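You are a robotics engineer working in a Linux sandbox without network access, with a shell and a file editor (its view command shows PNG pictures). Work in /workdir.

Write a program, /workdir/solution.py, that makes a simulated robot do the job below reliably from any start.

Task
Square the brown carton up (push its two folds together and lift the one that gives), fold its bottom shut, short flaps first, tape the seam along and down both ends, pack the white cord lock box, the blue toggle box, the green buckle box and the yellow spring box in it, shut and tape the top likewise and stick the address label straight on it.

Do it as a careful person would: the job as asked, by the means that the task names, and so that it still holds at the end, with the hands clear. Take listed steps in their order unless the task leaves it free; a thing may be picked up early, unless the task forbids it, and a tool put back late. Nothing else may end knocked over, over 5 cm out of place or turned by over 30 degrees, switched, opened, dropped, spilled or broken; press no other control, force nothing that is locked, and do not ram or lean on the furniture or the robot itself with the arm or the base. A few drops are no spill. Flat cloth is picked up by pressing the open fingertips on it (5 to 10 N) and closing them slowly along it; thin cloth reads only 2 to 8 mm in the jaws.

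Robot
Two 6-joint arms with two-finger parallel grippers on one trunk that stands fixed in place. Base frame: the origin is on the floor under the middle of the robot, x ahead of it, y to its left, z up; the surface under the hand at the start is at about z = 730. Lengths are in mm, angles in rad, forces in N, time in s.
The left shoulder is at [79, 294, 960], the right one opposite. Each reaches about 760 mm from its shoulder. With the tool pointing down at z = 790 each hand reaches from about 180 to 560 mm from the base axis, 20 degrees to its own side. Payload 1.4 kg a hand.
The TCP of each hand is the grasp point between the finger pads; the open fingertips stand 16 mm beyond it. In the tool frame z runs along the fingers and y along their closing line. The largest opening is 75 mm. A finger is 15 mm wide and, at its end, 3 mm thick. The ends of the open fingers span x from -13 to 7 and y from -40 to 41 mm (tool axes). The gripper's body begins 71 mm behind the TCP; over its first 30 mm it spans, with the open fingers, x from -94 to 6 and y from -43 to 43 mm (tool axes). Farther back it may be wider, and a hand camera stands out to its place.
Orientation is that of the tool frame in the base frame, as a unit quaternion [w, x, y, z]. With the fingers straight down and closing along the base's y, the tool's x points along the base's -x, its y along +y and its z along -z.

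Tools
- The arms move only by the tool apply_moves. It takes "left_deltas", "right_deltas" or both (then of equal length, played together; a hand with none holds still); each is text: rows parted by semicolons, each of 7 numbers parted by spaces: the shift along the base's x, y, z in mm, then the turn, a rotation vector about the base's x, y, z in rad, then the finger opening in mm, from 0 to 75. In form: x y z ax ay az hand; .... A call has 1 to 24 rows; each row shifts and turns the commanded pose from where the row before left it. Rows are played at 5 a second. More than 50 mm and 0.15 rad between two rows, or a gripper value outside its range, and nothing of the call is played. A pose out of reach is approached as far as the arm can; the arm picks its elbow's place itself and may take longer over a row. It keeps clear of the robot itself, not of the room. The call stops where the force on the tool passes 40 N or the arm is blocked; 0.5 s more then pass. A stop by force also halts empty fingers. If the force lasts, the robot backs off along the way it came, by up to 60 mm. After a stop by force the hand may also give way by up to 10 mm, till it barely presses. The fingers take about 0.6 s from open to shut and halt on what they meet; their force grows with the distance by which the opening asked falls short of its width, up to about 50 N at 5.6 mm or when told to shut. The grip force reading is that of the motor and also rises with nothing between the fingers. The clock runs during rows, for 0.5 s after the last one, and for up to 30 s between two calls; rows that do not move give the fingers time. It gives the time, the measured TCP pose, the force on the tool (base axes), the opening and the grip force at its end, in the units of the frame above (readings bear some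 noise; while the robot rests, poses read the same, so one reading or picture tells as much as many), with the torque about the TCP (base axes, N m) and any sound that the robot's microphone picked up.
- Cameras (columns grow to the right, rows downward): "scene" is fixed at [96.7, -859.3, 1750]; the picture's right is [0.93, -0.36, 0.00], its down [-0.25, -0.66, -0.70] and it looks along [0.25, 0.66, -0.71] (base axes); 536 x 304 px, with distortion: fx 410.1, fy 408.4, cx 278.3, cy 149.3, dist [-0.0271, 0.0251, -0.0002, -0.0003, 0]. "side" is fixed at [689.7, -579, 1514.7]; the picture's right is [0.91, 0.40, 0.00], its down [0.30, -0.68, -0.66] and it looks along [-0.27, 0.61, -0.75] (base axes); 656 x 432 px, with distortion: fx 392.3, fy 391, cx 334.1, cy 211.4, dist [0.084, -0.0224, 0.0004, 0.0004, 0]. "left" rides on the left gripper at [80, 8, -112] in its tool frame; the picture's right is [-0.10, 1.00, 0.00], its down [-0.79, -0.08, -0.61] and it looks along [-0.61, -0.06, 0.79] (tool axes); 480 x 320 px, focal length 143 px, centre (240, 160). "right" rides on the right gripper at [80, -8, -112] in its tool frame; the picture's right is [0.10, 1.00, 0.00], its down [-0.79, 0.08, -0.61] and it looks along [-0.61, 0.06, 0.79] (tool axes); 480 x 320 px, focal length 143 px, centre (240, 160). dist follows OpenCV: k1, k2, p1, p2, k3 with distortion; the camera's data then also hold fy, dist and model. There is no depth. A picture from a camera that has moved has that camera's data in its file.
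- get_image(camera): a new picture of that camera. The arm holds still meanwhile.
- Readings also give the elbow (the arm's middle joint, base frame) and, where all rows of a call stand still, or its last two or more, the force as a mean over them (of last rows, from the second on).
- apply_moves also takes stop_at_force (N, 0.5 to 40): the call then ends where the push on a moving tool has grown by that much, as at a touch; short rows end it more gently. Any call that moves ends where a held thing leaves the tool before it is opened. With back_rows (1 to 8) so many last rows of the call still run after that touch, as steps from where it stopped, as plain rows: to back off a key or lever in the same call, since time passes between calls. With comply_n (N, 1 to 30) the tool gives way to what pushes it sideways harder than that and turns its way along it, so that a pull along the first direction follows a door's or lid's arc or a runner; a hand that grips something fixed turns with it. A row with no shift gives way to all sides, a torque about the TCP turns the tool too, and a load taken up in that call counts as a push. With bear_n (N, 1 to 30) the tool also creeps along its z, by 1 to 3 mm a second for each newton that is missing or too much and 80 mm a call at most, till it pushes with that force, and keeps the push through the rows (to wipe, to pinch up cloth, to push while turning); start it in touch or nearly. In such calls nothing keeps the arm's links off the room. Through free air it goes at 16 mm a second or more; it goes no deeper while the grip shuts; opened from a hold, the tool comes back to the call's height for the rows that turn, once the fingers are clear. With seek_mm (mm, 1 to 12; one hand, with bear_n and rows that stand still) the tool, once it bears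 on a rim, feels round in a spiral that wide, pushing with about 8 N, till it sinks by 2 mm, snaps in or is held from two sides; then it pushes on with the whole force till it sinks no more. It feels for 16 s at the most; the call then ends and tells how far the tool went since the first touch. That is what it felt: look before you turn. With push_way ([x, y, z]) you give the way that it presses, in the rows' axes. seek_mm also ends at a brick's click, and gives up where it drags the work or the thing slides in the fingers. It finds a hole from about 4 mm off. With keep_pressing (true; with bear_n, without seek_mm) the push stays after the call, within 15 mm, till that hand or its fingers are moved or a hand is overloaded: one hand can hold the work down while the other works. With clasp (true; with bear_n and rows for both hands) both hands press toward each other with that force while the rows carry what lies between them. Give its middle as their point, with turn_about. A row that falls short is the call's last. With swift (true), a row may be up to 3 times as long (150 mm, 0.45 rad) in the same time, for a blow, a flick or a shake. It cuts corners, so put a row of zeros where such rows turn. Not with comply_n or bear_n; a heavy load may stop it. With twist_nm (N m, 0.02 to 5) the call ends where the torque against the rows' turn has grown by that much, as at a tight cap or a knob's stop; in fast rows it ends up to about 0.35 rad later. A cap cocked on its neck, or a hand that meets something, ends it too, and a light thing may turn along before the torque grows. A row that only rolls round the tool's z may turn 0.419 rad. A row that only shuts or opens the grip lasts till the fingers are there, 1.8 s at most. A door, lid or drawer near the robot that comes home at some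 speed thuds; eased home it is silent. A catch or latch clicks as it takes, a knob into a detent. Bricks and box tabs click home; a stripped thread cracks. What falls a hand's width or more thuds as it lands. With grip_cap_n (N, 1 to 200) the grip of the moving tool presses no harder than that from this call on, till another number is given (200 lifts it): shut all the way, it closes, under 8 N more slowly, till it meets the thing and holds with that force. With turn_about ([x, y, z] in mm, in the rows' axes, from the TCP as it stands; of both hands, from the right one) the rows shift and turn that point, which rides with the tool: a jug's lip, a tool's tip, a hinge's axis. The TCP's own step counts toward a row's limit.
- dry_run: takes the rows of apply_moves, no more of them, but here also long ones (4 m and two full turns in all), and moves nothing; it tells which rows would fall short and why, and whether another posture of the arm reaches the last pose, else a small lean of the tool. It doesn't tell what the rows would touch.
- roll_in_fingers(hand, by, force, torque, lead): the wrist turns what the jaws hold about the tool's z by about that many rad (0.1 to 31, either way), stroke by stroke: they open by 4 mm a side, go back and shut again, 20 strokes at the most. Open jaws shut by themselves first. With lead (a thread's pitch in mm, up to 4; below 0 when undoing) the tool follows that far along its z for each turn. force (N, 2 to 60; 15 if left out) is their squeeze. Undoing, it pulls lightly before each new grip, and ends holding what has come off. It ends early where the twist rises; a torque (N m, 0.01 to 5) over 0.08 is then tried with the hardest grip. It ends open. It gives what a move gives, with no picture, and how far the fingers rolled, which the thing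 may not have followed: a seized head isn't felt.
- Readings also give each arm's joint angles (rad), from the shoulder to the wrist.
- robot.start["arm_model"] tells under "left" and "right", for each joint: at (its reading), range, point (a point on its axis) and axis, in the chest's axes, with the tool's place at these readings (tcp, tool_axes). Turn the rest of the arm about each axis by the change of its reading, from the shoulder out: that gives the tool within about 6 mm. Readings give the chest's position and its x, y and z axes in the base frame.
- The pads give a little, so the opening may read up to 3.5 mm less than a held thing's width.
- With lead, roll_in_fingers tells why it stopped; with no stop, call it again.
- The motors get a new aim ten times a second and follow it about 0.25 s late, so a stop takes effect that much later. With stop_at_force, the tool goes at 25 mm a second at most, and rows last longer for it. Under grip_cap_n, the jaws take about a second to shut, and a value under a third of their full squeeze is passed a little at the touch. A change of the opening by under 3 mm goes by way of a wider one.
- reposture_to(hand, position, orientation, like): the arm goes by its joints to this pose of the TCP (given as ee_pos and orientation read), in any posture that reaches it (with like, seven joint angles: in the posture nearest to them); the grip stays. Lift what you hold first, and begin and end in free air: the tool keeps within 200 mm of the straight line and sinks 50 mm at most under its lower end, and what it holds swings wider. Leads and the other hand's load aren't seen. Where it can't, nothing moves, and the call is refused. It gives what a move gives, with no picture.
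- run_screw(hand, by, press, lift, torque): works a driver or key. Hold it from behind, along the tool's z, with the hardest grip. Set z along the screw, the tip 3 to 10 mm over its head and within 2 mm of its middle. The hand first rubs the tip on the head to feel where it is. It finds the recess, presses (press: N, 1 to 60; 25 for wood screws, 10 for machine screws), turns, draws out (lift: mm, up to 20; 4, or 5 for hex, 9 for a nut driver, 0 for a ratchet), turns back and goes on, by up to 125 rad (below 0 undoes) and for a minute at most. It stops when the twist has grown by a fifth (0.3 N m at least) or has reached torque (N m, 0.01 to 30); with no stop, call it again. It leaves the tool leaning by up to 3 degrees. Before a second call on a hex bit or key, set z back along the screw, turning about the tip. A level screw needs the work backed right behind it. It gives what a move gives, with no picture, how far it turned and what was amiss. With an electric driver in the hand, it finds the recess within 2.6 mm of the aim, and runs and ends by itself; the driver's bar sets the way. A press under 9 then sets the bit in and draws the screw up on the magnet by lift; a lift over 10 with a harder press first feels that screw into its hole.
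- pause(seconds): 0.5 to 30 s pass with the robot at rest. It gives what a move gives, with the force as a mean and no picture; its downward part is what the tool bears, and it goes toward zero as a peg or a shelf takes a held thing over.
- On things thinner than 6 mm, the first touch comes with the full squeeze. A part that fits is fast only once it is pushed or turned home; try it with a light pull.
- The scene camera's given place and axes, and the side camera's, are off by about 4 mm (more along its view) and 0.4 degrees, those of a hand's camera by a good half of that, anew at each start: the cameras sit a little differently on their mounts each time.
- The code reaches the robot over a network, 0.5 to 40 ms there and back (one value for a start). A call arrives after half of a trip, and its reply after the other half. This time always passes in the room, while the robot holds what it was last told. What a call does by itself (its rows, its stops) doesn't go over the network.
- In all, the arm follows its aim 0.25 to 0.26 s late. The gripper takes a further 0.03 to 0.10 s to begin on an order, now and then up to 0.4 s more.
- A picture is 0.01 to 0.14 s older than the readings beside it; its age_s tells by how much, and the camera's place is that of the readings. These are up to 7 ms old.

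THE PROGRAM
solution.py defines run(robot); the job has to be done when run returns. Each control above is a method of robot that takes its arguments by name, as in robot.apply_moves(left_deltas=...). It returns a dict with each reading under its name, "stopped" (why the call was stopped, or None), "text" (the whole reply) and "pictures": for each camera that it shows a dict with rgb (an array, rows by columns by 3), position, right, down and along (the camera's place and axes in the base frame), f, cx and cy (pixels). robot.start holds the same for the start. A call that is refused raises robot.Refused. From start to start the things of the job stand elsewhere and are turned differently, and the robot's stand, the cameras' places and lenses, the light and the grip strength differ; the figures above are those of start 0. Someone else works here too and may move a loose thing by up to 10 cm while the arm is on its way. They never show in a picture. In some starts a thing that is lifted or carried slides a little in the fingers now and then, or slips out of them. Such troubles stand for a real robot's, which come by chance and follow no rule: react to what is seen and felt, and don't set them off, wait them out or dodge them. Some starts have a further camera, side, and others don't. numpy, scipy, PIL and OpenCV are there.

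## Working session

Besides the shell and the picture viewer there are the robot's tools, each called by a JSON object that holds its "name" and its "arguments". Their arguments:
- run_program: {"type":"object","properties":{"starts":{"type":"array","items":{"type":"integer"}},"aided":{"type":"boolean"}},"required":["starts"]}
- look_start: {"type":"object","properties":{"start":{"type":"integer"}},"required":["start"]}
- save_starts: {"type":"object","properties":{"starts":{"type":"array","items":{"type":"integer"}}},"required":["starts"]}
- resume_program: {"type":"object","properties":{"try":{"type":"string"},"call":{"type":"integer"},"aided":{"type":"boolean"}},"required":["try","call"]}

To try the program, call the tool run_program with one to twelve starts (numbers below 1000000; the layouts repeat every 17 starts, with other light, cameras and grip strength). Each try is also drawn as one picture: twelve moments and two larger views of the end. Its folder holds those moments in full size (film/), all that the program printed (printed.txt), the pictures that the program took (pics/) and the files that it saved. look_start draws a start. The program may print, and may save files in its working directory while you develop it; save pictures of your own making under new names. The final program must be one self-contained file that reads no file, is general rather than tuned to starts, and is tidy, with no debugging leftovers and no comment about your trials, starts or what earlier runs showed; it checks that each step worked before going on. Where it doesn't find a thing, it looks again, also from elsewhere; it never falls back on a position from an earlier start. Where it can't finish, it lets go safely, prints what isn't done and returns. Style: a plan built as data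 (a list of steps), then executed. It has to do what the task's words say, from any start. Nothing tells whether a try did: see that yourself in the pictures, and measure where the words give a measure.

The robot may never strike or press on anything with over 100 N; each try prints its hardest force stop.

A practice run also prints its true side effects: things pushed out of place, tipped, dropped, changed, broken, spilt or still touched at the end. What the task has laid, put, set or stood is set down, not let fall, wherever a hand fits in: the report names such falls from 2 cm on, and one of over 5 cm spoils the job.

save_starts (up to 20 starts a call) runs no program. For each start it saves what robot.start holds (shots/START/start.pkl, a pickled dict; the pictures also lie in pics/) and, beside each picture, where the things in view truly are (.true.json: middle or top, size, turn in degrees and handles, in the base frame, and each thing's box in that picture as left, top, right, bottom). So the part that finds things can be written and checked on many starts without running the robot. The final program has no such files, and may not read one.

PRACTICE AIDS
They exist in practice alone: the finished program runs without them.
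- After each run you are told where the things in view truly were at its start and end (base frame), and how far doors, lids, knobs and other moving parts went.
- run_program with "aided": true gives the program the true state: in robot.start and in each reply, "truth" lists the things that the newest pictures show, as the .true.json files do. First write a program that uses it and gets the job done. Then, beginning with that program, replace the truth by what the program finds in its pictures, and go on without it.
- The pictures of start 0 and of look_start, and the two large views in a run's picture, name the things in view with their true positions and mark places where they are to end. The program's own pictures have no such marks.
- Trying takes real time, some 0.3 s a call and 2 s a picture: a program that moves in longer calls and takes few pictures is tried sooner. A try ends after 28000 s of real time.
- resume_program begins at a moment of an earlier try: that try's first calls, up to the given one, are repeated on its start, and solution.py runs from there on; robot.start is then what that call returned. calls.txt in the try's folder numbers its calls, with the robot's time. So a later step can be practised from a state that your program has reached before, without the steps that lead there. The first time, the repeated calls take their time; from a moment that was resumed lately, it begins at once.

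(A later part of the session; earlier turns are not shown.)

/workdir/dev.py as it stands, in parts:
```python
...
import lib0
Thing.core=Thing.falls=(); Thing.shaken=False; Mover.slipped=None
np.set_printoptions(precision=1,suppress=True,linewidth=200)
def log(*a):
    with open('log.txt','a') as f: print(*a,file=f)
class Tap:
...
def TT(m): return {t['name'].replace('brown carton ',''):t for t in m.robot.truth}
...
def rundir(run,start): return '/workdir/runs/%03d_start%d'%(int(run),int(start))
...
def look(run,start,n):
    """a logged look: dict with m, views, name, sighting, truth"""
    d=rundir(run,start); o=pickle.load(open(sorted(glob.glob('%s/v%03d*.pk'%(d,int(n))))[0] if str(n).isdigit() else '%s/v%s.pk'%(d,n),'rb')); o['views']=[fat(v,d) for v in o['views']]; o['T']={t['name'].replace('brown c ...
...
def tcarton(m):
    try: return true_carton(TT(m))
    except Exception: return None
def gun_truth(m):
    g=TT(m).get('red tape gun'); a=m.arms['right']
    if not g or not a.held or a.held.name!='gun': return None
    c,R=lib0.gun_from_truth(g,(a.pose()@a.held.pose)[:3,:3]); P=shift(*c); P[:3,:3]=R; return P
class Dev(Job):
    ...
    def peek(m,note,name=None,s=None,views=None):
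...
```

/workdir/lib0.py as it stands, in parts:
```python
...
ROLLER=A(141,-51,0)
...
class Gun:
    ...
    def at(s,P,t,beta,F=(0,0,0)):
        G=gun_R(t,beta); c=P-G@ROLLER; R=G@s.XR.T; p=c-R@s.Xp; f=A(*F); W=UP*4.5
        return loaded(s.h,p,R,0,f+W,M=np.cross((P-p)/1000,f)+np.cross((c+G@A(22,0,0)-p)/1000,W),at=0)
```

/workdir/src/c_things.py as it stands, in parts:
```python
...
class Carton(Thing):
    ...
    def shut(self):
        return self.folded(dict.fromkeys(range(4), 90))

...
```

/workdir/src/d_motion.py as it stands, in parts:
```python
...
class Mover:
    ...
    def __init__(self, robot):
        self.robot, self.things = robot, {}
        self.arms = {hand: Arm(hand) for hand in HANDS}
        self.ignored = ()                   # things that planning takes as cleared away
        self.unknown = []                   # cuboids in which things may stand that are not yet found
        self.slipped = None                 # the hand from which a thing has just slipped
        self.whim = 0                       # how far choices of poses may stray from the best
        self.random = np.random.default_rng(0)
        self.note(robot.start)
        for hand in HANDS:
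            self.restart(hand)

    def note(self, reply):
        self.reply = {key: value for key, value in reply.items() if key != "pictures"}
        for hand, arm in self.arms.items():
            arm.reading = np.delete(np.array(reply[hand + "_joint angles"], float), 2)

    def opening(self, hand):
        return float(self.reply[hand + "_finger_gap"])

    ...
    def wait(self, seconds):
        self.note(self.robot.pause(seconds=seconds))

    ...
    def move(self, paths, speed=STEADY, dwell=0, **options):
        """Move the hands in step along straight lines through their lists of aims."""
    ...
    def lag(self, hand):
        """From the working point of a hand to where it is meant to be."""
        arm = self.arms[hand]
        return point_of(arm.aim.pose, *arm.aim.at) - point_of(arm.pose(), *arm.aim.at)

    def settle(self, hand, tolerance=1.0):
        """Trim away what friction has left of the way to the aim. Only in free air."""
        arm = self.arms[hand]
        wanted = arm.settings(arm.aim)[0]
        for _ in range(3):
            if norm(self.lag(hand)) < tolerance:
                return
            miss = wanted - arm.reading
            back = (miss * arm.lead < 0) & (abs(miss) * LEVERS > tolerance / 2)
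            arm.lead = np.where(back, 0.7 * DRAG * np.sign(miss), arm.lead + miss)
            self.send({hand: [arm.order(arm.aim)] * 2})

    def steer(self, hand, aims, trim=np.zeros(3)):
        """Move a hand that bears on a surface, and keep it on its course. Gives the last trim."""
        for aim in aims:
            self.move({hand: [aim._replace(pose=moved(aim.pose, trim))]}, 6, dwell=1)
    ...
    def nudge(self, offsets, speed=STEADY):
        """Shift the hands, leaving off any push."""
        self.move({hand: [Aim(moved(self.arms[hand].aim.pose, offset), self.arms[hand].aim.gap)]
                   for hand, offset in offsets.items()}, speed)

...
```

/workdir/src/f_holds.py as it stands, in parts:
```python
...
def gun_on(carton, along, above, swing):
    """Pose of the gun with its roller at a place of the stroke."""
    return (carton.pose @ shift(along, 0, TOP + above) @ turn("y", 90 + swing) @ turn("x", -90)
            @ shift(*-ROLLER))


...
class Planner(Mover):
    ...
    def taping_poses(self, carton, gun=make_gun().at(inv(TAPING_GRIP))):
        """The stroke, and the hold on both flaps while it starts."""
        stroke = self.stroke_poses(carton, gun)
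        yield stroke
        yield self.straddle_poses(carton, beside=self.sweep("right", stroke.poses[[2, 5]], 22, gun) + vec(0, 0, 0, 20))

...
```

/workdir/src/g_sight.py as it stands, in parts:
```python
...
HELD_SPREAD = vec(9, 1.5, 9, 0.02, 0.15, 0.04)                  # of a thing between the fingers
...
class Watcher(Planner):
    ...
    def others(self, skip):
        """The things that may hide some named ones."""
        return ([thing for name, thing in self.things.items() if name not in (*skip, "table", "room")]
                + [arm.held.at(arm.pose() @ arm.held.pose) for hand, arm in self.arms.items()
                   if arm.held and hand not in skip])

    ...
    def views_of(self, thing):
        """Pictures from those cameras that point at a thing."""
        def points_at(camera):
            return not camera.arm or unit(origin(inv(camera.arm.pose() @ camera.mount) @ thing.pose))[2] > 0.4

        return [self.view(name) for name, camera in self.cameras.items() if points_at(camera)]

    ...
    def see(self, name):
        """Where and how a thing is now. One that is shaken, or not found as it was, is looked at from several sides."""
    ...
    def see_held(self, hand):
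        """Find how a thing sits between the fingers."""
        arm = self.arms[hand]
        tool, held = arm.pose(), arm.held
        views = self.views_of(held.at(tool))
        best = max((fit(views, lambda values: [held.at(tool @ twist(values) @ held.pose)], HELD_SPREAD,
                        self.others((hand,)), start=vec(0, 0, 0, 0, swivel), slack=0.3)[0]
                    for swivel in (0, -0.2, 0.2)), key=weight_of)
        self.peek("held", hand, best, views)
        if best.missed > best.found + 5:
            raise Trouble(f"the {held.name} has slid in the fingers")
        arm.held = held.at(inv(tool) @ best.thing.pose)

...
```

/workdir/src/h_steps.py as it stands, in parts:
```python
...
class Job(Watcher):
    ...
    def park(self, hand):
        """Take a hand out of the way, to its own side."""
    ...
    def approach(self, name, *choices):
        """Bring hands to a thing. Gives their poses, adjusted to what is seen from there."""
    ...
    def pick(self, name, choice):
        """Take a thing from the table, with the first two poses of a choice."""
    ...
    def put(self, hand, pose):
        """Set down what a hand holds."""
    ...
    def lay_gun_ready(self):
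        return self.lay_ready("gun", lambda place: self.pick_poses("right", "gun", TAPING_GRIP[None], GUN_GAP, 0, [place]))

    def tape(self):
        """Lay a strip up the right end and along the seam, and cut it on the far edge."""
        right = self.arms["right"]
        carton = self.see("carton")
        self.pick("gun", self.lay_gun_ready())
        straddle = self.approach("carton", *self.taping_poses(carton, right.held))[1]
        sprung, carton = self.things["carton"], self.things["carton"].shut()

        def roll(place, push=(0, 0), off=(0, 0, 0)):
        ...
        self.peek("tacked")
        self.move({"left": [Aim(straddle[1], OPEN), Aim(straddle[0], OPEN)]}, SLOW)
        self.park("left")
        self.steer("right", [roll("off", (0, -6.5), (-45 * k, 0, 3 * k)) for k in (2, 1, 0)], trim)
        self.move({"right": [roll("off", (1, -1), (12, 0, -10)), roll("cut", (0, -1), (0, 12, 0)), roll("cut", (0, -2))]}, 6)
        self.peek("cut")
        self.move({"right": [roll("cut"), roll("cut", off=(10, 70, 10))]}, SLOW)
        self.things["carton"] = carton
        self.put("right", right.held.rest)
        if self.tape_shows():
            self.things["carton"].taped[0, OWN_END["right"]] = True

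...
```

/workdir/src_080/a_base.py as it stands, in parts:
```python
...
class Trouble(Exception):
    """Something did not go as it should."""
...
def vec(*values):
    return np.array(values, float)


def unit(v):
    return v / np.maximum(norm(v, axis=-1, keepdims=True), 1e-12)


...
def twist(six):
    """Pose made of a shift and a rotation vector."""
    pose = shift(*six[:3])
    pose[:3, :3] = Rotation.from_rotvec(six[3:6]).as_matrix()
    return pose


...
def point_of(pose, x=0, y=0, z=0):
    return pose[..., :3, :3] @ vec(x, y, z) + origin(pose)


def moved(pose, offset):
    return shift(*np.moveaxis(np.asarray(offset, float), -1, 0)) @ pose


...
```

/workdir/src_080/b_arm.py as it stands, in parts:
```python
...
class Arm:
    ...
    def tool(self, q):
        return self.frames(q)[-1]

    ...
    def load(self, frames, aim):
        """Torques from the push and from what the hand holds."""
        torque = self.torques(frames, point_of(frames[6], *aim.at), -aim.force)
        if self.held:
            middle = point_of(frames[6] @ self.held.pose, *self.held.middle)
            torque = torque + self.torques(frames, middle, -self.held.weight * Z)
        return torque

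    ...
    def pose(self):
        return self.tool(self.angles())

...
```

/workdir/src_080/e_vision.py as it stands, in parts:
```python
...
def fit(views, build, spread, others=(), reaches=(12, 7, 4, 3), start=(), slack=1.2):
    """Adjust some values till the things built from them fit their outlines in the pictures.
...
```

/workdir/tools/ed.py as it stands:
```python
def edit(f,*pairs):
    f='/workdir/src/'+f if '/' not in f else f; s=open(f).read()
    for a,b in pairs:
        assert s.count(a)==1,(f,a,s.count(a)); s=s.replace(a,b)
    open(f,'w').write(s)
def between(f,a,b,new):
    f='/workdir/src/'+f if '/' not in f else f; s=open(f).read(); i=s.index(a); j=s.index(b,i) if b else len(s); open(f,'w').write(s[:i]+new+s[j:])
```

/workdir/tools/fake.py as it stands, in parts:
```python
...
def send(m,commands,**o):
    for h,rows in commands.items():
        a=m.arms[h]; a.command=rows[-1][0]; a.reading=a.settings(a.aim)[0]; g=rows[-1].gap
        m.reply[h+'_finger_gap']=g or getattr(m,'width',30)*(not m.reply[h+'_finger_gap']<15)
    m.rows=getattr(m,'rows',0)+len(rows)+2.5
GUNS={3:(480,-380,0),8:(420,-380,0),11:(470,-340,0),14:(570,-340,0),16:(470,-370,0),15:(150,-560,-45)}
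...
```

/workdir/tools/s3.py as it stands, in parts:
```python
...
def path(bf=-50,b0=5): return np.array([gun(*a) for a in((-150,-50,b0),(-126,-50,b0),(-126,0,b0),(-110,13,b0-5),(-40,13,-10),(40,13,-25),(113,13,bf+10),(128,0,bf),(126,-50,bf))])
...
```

```bash
cd /workdir; grep -h -o "[a-z]* L.*roller.*" runs/07*/log.txt | sed -E 's/L\[.*roller/ /; s/ +/ /g' | head; cat > solution.py <<'E'
import sys; sys.path.insert(0,'/workdir')
from dev import *
def run(robot):
    o=pickle.load(open(rundir(80,17)+'/v291righ.pk','rb')); m=o['m']; m.robot=Tap(robot,291)
    right=m.arms['right']; H=right.held=right.held.at(inv(right.pose())@o['sighting'].thing.pose); c=carton=m.things['carton'].shut()
    def roll(place,push=0,off=(0,0,0),down=0):
        return Aim(gun_on(c,*np.add(STROKE[place],off))@inv(right.held.pose),0,push*carton.pose[:3,0]-down*Z,point_of(right.held.pose,*ROLLER))
    def show(n,est=False):
        m.robot.get_image(camera='side'); G=gun_truth(m); P=inv(tcarton(m).pose)@G; I=inv(right.pose())@G; txt=''
        if est:
            m.see_held('right'); E=inv(carton.pose)@right.pose()@right.held.pose; right.held=H; txt='est %s %s'%((point_of(E,*ROLLER)-TOP*Z).round(),(E[:3,2]*57.3).round())
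        print(n,(point_of(P,*ROLLER)-TOP*Z).round(),'tilt',TT(m)['red tape gun']['tilt'],'grip',point_of(I,-54,-17,-4).round(),'gap',m.opening('right'),m.reply['right_gripper_force'],txt)
    show('over')
    m.move({'right':[roll('before')]},SLOW,dwell=1); show('before'); m.settle('right'); m.move({'right':[roll('start')]},6); show('start',1)
    m.steer('right',[roll('start',2.4)]); show('half')
    m.steer('right',[roll('start',4.8)]); show('pressed',1)
    m.steer('right',[roll('rise',4.8,(0,-22,0))]); show('mid')
    m.steer('right',[roll('rise',4.5)]); show('rise',1)
    m.move({"right": [roll("rise", off=(-3, 0, 0)), roll("rise", off=(-5, 20, 0)),roll("on", off=(-16, 9, 0)), roll("on", off=(0, 8, 0))]}, 6, dwell=1); show('above',1)
    m.steer("right", [roll("on",down=3), roll("on",down=6.5)]); show('on')
    m.steer("right", [roll("tacked",0,(-35, 0, 0),6.5), roll("tacked",down=6.5)]); show('tacked',1)
E
```

```text
tacked [-36. -5. 12.] swing 0 axis [ 1. 57. 0.]
cut [131. -1. 1.] swing -25 axis [ 1. 57. -0.]
tacked [-34. -9. 12.] swing 1 axis [ 4. 57. -1.]
cut [137. -4. 1.] swing -24 axis [-3. 57. -2.]
cut [132. -7. 2.] swing -26 axis [ 0. 57. -1.]
cut [133. -9. 2.] swing -24 axis [-0. 57. -2.]
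cut [130. 1. 2.] swing -25 axis [-1. 57. -1.]
cut [140. 2. -4.] swing -24 axis [-1. 57. -0.]
cut [145. 1. -11.] swing -23 axis [ 1. 57. -0.]
cut [136. -1. 0.] swing -24 axis [ 1. 57. 0.]
```

{"name": "resume_program", "arguments": {"try": "080_start17", "call": 291, "aided": true}}

```text
start 17: the program ran to its end; ended at 573 s after 44 calls; force stops 0; side effects: pk carton back bottom is still touched; pk carton front bottom is still touched; pk gun is still touched; picture: runs/082_start17/film.png
truly, at the start (base frame, mm): brown carton middle [360.0, -31.0, 732.0], turned -71.0 degrees; white cord lock box middle [332.0, 212.0, 748.0], turned 29.0 degrees; brown carton inside top [322.0, -44.0, 808.0], turned -71.0 degrees; blue toggle box middle [457.0, 361.0, 748.0], turned 37.0 degrees; green buckle box middle [471.0, 257.0, 748.0], turned 160.0 degrees; yellow spring box middle [592.0, 223.0, 748.0], turned 68.0 degrees; address label middle [638.0, -318.0, 805.0], turned -106.0 degrees; brown carton front bottom flap middle [280.0, -58.0, 732.0], turned to 0.0 degrees (shut 90.0, open 0.0); brown carton left bottom flap middle [273.0, -24.0, 738.0], turned to 0.0 degrees (shut 90.0, open 0.0); brown carton left wall middle [348.0, 2.0, 738.0], turned to 2.0 degrees (shut 90.0, open 0.0); brown carton back bottom flap middle [329.0, -200.0, 741.0], turned to 0.0 degrees (shut 90.0, open 0.0); brown carton back wall middle [409.0, -172.0, 741.0], turned to 178.0 degrees (shut 90.0, open 0.0); brown carton front top flap middle [439.0, -3.0, 732.0], turned to 0.0 degrees (shut 90.0, open 0.0); brown carton left top flap middle [424.0, 29.0, 738.0], turned to 0.0 degrees (shut 90.0, open 0.0); brown carton right bottom flap middle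 [344.0, -232.0, 734.0], turned to -0.0 degrees (shut 90.0, open 0.0); brown carton back top flap middle [488.0, -145.0, 741.0], turned to 0.0 degrees (shut 90.0, open 0.0)
truly, at the end (base frame, mm): brown carton middle [358.0, -94.0, 851.0], turned -63.0 degrees; white cord lock box middle [379.0, 461.0, 748.0], turned -1.0 degrees; brown carton inside top [426.0, -59.0, 891.0], turned -63.0 degrees; blue toggle box middle [457.0, 361.0, 748.0], turned 37.0 degrees; green buckle box middle [318.0, 371.0, 748.0], turned 179.0 degrees; yellow spring box middle [592.0, 223.0, 748.0], turned 68.0 degrees; address label middle [638.0, -318.0, 805.0], turned -106.0 degrees; brown carton left bottom flap middle [393.0, 3.0, 887.0], turned to 99.5 degrees (shut 90.0, open 0.0); brown carton left wall middle [378.0, 38.0, 851.0], turned to 87.4 degrees (shut 90.0, open 0.0); red tape gun middle [468.0, -138.0, 1053.0], turned -144.0 degrees; brown carton front bottom flap middle [392.0, -77.0, 897.0], turned to 90.6 degrees (shut 90.0, open 0.0); brown carton back bottom flap middle [464.0, -48.0, 897.0], turned to 90.6 degrees (shut 90.0, open 0.0); brown carton back wall middle [498.0, -31.0, 851.0], turned to 92.6 degrees (shut 90.0, open 0.0); brown carton left top flap middle [378.0, 38.0, 771.0], turned to 0.0 degrees (shut 90.0, open 0.0); brown carton right bottom flap middle [462.0, -128.0, 887.0], turned to 99.4 degrees (shut 90.0, open 0.0); brown carton front top flap middle [358.0, -93.0, 768.0], turned to 0.9 degrees (shut 90.0, open 0.0)
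truly, parts that move: brown carton front bottom flap turns from 90 (shut) to 0 (open) degrees: 0 at the start, 0 to 90.6 on the way, 90.6 at the end; brown carton left bottom flap turns from 90 (shut) to 0 (open) degrees: 0 at the start, 0 to 99.5 on the way, 99.5 at the end; brown carton left wall turns from 90 (shut) to 0 (open) degrees: 2 at the start, 2 to 87.4 on the way, 87.4 at the end; brown carton back bottom flap turns from 90 (shut) to 0 (open) degrees: 0 at the start, 0 to 90.6 on the way, 90.6 at the end; brown carton back wall turns from 90 (shut) to 0 (open) degrees: 178 at the start, 92.6 to 178 on the way, 92.6 at the end; brown carton front top flap turns from 90 (shut) to 0 (open) degrees: 0 at the start, 0 to 1 on the way, 0.9 at the end; brown carton left top flap turns from 90 (shut) to 0 (open) degrees: 0 at the start, 0 to 0 on the way, 0 at the end; brown carton right bottom flap turns from 90 (shut) to 0 (open) degrees: -0 at the start, -0 to 99.4 on the way, 99.4 at the end
over [-146.   -1.   28.] tilt 90 grip [-2. -1. -3.] gap 22.1 49.5 
before [-192.  -61.  -52.] tilt 84 grip [-4. -8. -0.] gap 21.8 50.4 
start [-181.  -65.  -51.] tilt 84 grip [ -3. -10.   0.] gap 21.8 49.8 est [-130.   11.  -53.] [ 1. 57.  6.]
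half [-174.  -61.  -52.] tilt 85 grip [-2. -9.  0.] gap 21.8 49.4 
pressed [-169.  -59.  -53.] tilt 85 grip [-2. -8. -0.] gap 21.8 49.6 est [-130.   12.  -52.] [ 0. 57.  5.]
mid [-125.   12.  -35.] tilt 84 grip [-1. -1. -3.] gap 21.8 50.3 
rise [-125.   12.  -14.] tilt 84 grip [-1. -1. -3.] gap 21.8 49.8 est [-131.   14.  -14.] [ 1. 57.  6.]
above [-123.  -50.   21.] tilt 84 grip [-3. -5.  0.] gap 21.8 49.8 est [-102.   -0.   20.] [ 0. 57. -0.]
on [-122.  -51.   13.] tilt 84 grip [-3. -7.  0.] gap 21.8 49.7 
tacked [-50. -40.  14.] tilt 85 grip [-3. -7. -0.] gap 21.8 49.4 est [-40.  11.  14.] [ 1. 57.  5.]
```

```bash
cd /workdir && cat /tmp/all.txt | cut -c1-420 | grep -E "FAIL|merit|:.*: |Error|rror" ; grep -c LAYOUT /tmp/all.txt; grep -c "cpu" /tmp/all.txt; sed -n '/^def fit/,/^class Chart/p' src/e_vision.py; cat > /tmp/a.py <<'E'
import sys; sys.path[:0]=['/workdir','/workdir/tools']
from dev import *
for f in sorted(glob.glob('/workdir/runs/082_start17/v*righ.pk')):
    o=look(82,17,os.path.basename(f)[1:-3]); m=o['m']; arm=m.arms['right']; tool,held=arm.pose(),arm.held; out=''
    for sw in (0,-.1,.1,-.2,.2):
        s=fit(o['views'],lambda values:[held.at(tool@twist(values)@held.pose)],HELD_SPREAD,m.others(('right',)),start=vec(0,0,0,0,sw),slack=.3)[0]
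        E=inv(m.things['carton'].pose)@s.thing.pose; out+=' | %d/%d %.0f %.0f'%(s.found,s.missed,point_of(E,*ROLLER)[1],E[2,2]*57.3)
    print(o['n'],out)
print([k for k in m.reply if not k.startswith(('left','right'))])
E
OMP_NUM_THREADS=1 python /tmp/a.py
```

```text
LAYOUT 3: [0] drag-car>420,-135/90 >400,35/100 [5] gun>390,-390/75 >430,-59/123 >460,0/45 >440,-45/-44 [10] >425,-19/89 >425,-20/90 >375,15/100 [15] yel>380,420/0 [20] >430,-59/124 >459,-44/52 gun>390,-435/35 >440,-45/-44 {22: 13s} >430,60/89 [25] cpu 45 sim 1005
LAYOUT 8: [0] drag-car>390,-89/80 >369,34/100 [5] gun>360,-344/75 >429,-60/132 >429,-44/52 >380,-45/-59 [10] >425,-19/90 >425,25/90 >405,60/100 [15] gre>380,419/0 (merit 1) yel>320,240/75 [20] >430,-14/131 >459,-44/52 >470,-44/-44 {22: 23s} >430,60/69 gun>390,-434/14 {24: 46s} [25] gun>513,-481/1 cpu 111 sim 1068
LAYOUT 10: [0] drag-car>449,-135/90 >490,-55/85 {3: 15s} >460,-10/85 {4: 12s} [5] >490,-100/70 {5: 14s} gun>480,-389/55 >490,-60/124 >520,-45/44 >500,-45/-52 [10] >455,-20/89 whi>590,240/0 >515,70/90 whi>590,375/50 >465,105/90 {12: 28s} >465,105/100 whi>530,420/100 [15] drag-gre>695,228/-97 drag-gre>606,238/-97 gre>440,375/-49 yel>440,420/0 [20] >490,-60/116 >520,0/45 >500,0/-44 >460,60/89 [25] gun>563,-418/-3 cpu 11
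LAYOUT 11: [0] drag-car>420,-90/90 >400,35/100 [5] gun>390,-345/55 >430,-59/124 >460,0/44 >439,-44/-44 [10] >425,-19/89 >425,-20/90 >405,60/100 whi>530,330/0 blu>350,420/-50 [15] [20] >400,-59/132 >460,0/88 >460,0/40 >440,89/-44 {22: 56s} >429,59/89 [25] gun>576,-364/0 cpu 87 sim 1056
LAYOUT 14: [0] drag-car>480,-90/99 >459,-9/85 {3: 10s} [5] >490,35/130 {5: 12s} gun>480,-299/75 >490,0/45 >500,0/-44 [10] >515,-20/79 >515,69/90 >465,15/100 (merit 3) {12: 20s} whi>440,329/0 >465,105/100 blu>439,330/0 [15] yel>440,420/0 [20] >490,30/116 >520,0/45 >500,0/-44 gun>540,-390/14 >460,60/89 [25] gun>591,-356/-8 cpu 87 sim 1099
15
15
def fit(views, build, spread, others=(), reaches=(12, 7, 4, 3), start=(), slack=1.2):
    """Adjust some values till the things built from them fit their outlines in the pictures.

    spread tells how far each value may be from 0; others, what else stands there; reaches, how many pixels
    are searched in each round; slack, how far (mm) an outline may be off for other reasons than the grain.
    """
    free = np.flatnonzero(spread)
    scale, values = np.diag(spread)[free], np.pad(start, (0, len(spread) - len(start)))[free] / spread[free]

    def outlines(values):
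        things = build(values @ scale)
        return things, [(k, *patch) for k, thing in enumerate(things) for patch in thing.looks()]

    @functools.lru_cache(None)
    def alike(colours):
        return [b for other in others for own, blocks in other.looks() if set(own) & set(colours) for b in blocks]

    def misses(values):
        edges = [edge_points(blocks)[:, 0] for _, _, blocks in outlines(values)[1]]
        gaps = []
        for view, row in zip(views, matches):
            points = carry(inv(view.place()), np.vstack([e[m.index] for e, m in zip(edges, row)]))
            gaps.append((points * np.vstack([m.planes for m in row])).sum(1))
        return np.concatenate(gaps) / noise

    for reach in reaches:
        things, patches = outlines(values)
        for view in views:
            view.place()
        screens = [[b for other in (*others, thing.solid()) for b in other.blocks()]
                   + [b for j, _, blocks in patches if j != k for b in blocks[::3]] for k, thing in enumerate(things)]
        matches = [[view.match(colours, blocks, screens[k], alike(colours), reach) for k, colours, blocks in patches]
                   for view in views]
        listed = [(patch[0], m) for row in matches for patch, m in zip(patches, row)]
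        noise = np.hypot(np.concatenate([m.pixel for _, m in listed]) * max(reach / 4, 0.7), slack)
        worth = np.concatenate([np.full(len(m.index), 1 / (1 + len(m.index) / 30)) for _, m in listed])
        miss = misses(values)
        slopes = np.stack([(misses(values + step) - miss) / 0.01 for step in 0.01 * np.eye(len(free))], 1)
        change = np.zeros(len(free))
        for _ in range(5):
            weighted = slopes.T * worth / (1 + (miss + slopes @ change) ** 2)
            knowledge = weighted @ slopes + np.eye(len(free))
            change = -np.linalg.solve(knowledge, weighted @ miss + values)
        values = values + change
    things, close = build(values @ scale), abs(misses(values)) < 2
    owner = np.concatenate([np.full(len(m.index), k) for k, m in listed])
    doubt = norm((np.sqrt(np.diag(inv(knowledge))) @ scale)[:6] * vec(1, 1, 1, 60, 60, 60))
    found = [int(close[owner == k].sum()) for k in range(len(things))]
    return [Sighting(thing, found[k], sum(len(m.expected) for j, m in listed if j == k) - found[k], doubt)
            for k, thing in enumerate(things)]


class Chart:
303  | 63/13 11 6 | 64/13 11 6 | 62/14 11 6 | 67/10 11 6 | 64/14 12 6
311  | 68/11 11 5 | 68/11 12 5 | 70/9 11 5 | 68/10 11 5 | 69/10 12 5
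319  | 69/18 14 6 | 69/18 14 6 | 68/19 14 6 | 65/20 14 6 | 68/19 14 6
325  | 43/40 5 2 | 46/37 1 0 | 44/39 3 1 | 48/36 0 0 | 45/39 2 0
335  | 71/9 11 5 | 71/9 11 5 | 71/9 11 5 | 72/8 11 5 | 69/10 11 5
['stopped', 'text', 't', 'chest position', 'chest axes']
```

```bash
cd /workdir && cat > /tmp/a.py <<'E'
import glob,collections
C=collections.Counter()
for f in sorted(glob.glob('/workdir/runs/080_start*/log.txt')):
    L=open(f).read().split('\n'); snd={int(l.split()[1]):l.split('heard:')[1] for l in L if 'heard:' in l}
    for i,l in enumerate(L):
        if ' held right' in l: C[' '.join(''.join(w.strip()[0] for w in snd.get(int(x.split()[0][1:]),'-').split(',')) for x in L[i:i+30] if ' steer ' in x or ' cut ' in x)]+=1
for k,v in C.items(): print(v,k)
E
python /tmp/a.py; grep -h heard runs/080*/log.txt | sed 's/.*heard/heard/' | sort | uniq -c; head -22 src/a_base.py; cat > /tmp/e.py <<'E'
import sys; sys.path[:0]=['/workdir/tools']
from ed import *
edit('d_motion.py',('''        self.whim = 0   ''','''        self.sounds = []                    # what was heard in each call
        self.whim = 0   '''),
('''if key != "pictures"}
''','''if key != "pictures"}
        self.sounds.append(reply["text"].partition("heard:")[2].partition("\\n")[0])
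'''))
edit('g_sight.py',('''        tool, held = arm.pose(), arm.held
        views = self.views_of(held.at(tool))
        best = max((fit(views, lambda values: [held.at(tool @ twist(values) @ held.pose)], HELD_SPREAD,
                        self.others((hand,)), start=vec(0, 0, 0, 0, swivel), slack=0.3)[0]
                    for swivel in (0, -0.2, 0.2)), key=weight_of)
        self.peek("held", hand, best, views)
''','''        for _ in range(3):
            self.wait(0.5)
            tool, held = arm.pose(), arm.held
            views = self.views_of(held.at(tool))
            best = max((fit(views, lambda values: [held.at(tool @ twist(values) @ held.pose)], HELD_SPREAD,
                            self.others((hand,)), start=vec(0, 0, 0, 0, swivel), slack=0.3)[0]
                        for swivel in (0, -0.2, 0.2)), key=weight_of)
            self.peek("held", hand, best, views)
            if best.found > 2 * best.missed:
                break
'''))
between('h_steps.py','''    def tape(self):''','''        self.put("right", right.held.rest)''','''    def roll(self, place, push=(0, 0), off=(0, 0, 0)):
        """The aim that puts the roller at a place of the stroke, or a little off it, pushing along the seam and up."""
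        carton, gun = self.things["carton"], self.arms["right"].held
        return Aim(gun_on(carton, *np.add(STROKE[place], off)) @ inv(gun.pose), 0,
                   push[0] * carton.pose[:3, 0] + push[1] * Z, point_of(gun.pose, *ROLLER))

    def roll_on(self, start, *stages):
        """Run the roller over a face from a start in free air, again if no tape is heard to unwind. Gives the trim."""
        for _ in range(3):
            self.move({"right": [self.roll(*start)]}, 6, dwell=1)
            self.see_held("right")
            self.move({"right": [self.roll(*start)]}, 6, dwell=1)
            self.settle("right")
            self.move({"right": [self.roll(stages[0][0])]}, 6)
            trim = self.steer("right", [self.roll(*stage) for stage in stages])
            if all("rip" in sound for sound in self.sounds[-2:]):
                return trim
            away = -unit(self.arms["right"].aim.force)
            for distance in (3, 14):
                self.nudge({"right": distance * away}, 6)
        raise Trouble("the tape does not stick")

    def tape(self):
        """Lay a strip up the right end and along the seam, and cut it on the far edge."""
        right, roll = self.arms["right"], self.roll
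        carton = self.see("carton")
        self.pick("gun", self.lay_gun_ready())
        above, on = self.approach("carton", *self.taping_poses(carton, right.held))[1]
        carton = self.things["carton"]
        hold = -(HOLD_PUSH + 5 * (not carton.taped[0].any())) * Z - 2 * carton.pose[:3, 0]
        self.move({"left": [Aim(moved(on, 30 * Z), OPEN), Aim(moved(on, 15 * Z), OPEN, -10 * Z), Aim(on, OPEN, hold)]},
                  SLOW, dwell=2)
        if self.lag("left")[2] < -8:
            raise Trouble("the flaps are not held down")
        self.roll_on(("before",), ("start", (4.8, 0)), ("rise", (4.8, 0), (0, -22, 0)), ("rise", (4.5, 0)))
        self.move({"right": [roll("rise", off=(-3, 0, 0)), roll("rise", off=(-5, 20, 0)), roll("on", off=(-16, 9, 0))]}, 6)
        trim = self.roll_on(("on", (0, 0), (0, 8, 0)), ("on", (0, -3)), ("on", (0, -6.5)),
                            ("tacked", (0, -6.5), (-35, 0, 0)), ("tacked", (0, -6.5)))
        self.peek("tacked")
        self.move({"left": [Aim(on, OPEN), Aim(above, OPEN)]}, SLOW)
        self.park("left")
        self.steer("right", [roll("off", (0, -6.5), (-45 * k, 0, 3 * k)) for k in (2, 1, 0)], trim)
        self.move({"right": [roll("off", (1, -1), (12, 0, -10)), roll("cut", (0, -1), (0, 12, 0)), roll("cut", (0, -2))]}, 6)
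        self.peek("cut")
        self.move({"right": [roll("cut"), roll("cut", off=(10, 70, 10))]}, SLOW)
        self.things["carton"] = carton.shut()
''')
E
cat tools/ed.py; python /tmp/e.py; sed -i 's/Mover.slipped=None/Mover.slipped=None; Mover.sounds=[]/' dev.py; sed -i 's/^    m.rows=getattr/    m.sounds=["rip"]*2; m.rows=getattr/' tools/fake.py; grep -n -B2 -A4 'self.put("right", right.held.rest)' src/h_steps.py
```

```text
1 - - - - r r r r r rr s
1 - - - - - - - - r - s - - r
1 - - r - - r r r r r s
8 - r r r - r r r r r s
1 r sr r - - r rr r rr r s
1 r sr r r - r r r r rr s
2 - r r r - r r rr r r s
1 r sr r - r r r r rr r s
1 r rsr r r - r r r rr r s
3 r sr r r - r r r rr r s
2 - r r r - r r r r rr s
1 r sr r r - r r rr r rr s
1 r sr r r - r rr r rr r s
1 r r r - r r r r r rr s
2 - r r r - r rr r r r s
2 r sr r r - r rr r r rr s
8 r sr r r - r r r r r s
1 - r r - r r r r r r s
1 - r r r - r rr r rr r s
3 r rsr r r - r r r r rr s
1 - r r r - r rr r r rr s
1 - r r r - r r r rr r s
    315 heard: rip
     32 heard: rip, rip
      4 heard: rip, snap, rip
     44 heard: snap
     18 heard: snap, rip
      1 heard: thud
"""Erect, tape, pack, close and label a carton with two arms.

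The job is the list PLAN at the end of this file. Every step looks at what it is
about to touch, picks hand poses that the arms can reach without hitting anything,
moves, and looks again to see that it worked.

Lengths are in mm, forces in N. Poses are 4 x 4 matrices in the base frame. Angles
are in degrees, except joint angles and rotation vectors, which are in radians.
"""
import collections
import contextlib
import copy
import functools
import itertools
import operator

import cv2
import numpy as np
from numpy.linalg import inv, norm
from scipy.sparse import csgraph
from scipy.spatial.transform import Rotation

def edit(f,*pairs):
    f='/workdir/src/'+f if '/' not in f else f; s=open(f).read()
    for a,b in pairs:
        assert s.count(a)==1,(f,a,s.count(a)); s=s.replace(a,b)
    open(f,'w').write(s)
def between(f,a,b,new):
    f='/workdir/src/'+f if '/' not in f else f; s=open(f).read(); i=s.index(a); j=s.index(b,i) if b else len(s); open(f,'w').write(s[:i]+new+s[j:])
518-        self.move({"right": [roll("cut"), roll("cut", off=(10, 70, 10))]}, SLOW)
519-        self.things["carton"] = carton.shut()
520:        self.put("right", right.held.rest)
521-        if self.tape_shows():
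522-            self.things["carton"].taped[0, OWN_END["right"]] = True
523-
524-    # -- Packing -------------------------------------------------------------
```

```bash
cd /workdir && cp /tmp/driver.py solution.py && cat solution.py && ls && wc -l src/*.py && cat tools/all.sh
```

```text
import sys; sys.path.insert(0,'/workdir')
from dev import *
def run(robot):
    drive(robot,troubles=9,minutes=62,snap=('failed',))
__pycache__
dev.py
lib0.py
pics
runs
shots
solution.py
src
src_079
src_080
start0
tools
v
   223 src/a_base.py
   174 src/b_arm.py
   335 src/c_things.py
   288 src/d_motion.py
   235 src/e_vision.py
   441 src/f_holds.py
   327 src/g_sight.py
   670 src/h_steps.py
    74 src/i_plan.py
  2767 total
#!/bin/bash
# dry run of the given layouts, two at a time
export OMP_NUM_THREADS=1; cd /workdir
echo ${@:-$(seq 0 16)} | tr ' ' '\n' | xargs -P2 -I{} sh -c 'timeout ${T:-200} python -u tools/fake.py {} > /tmp/fake{}.txt 2>&1'
for i in ${@:-$(seq 0 16)}; do cut -c1-900 /tmp/fake$i.txt | tail -6; done
```

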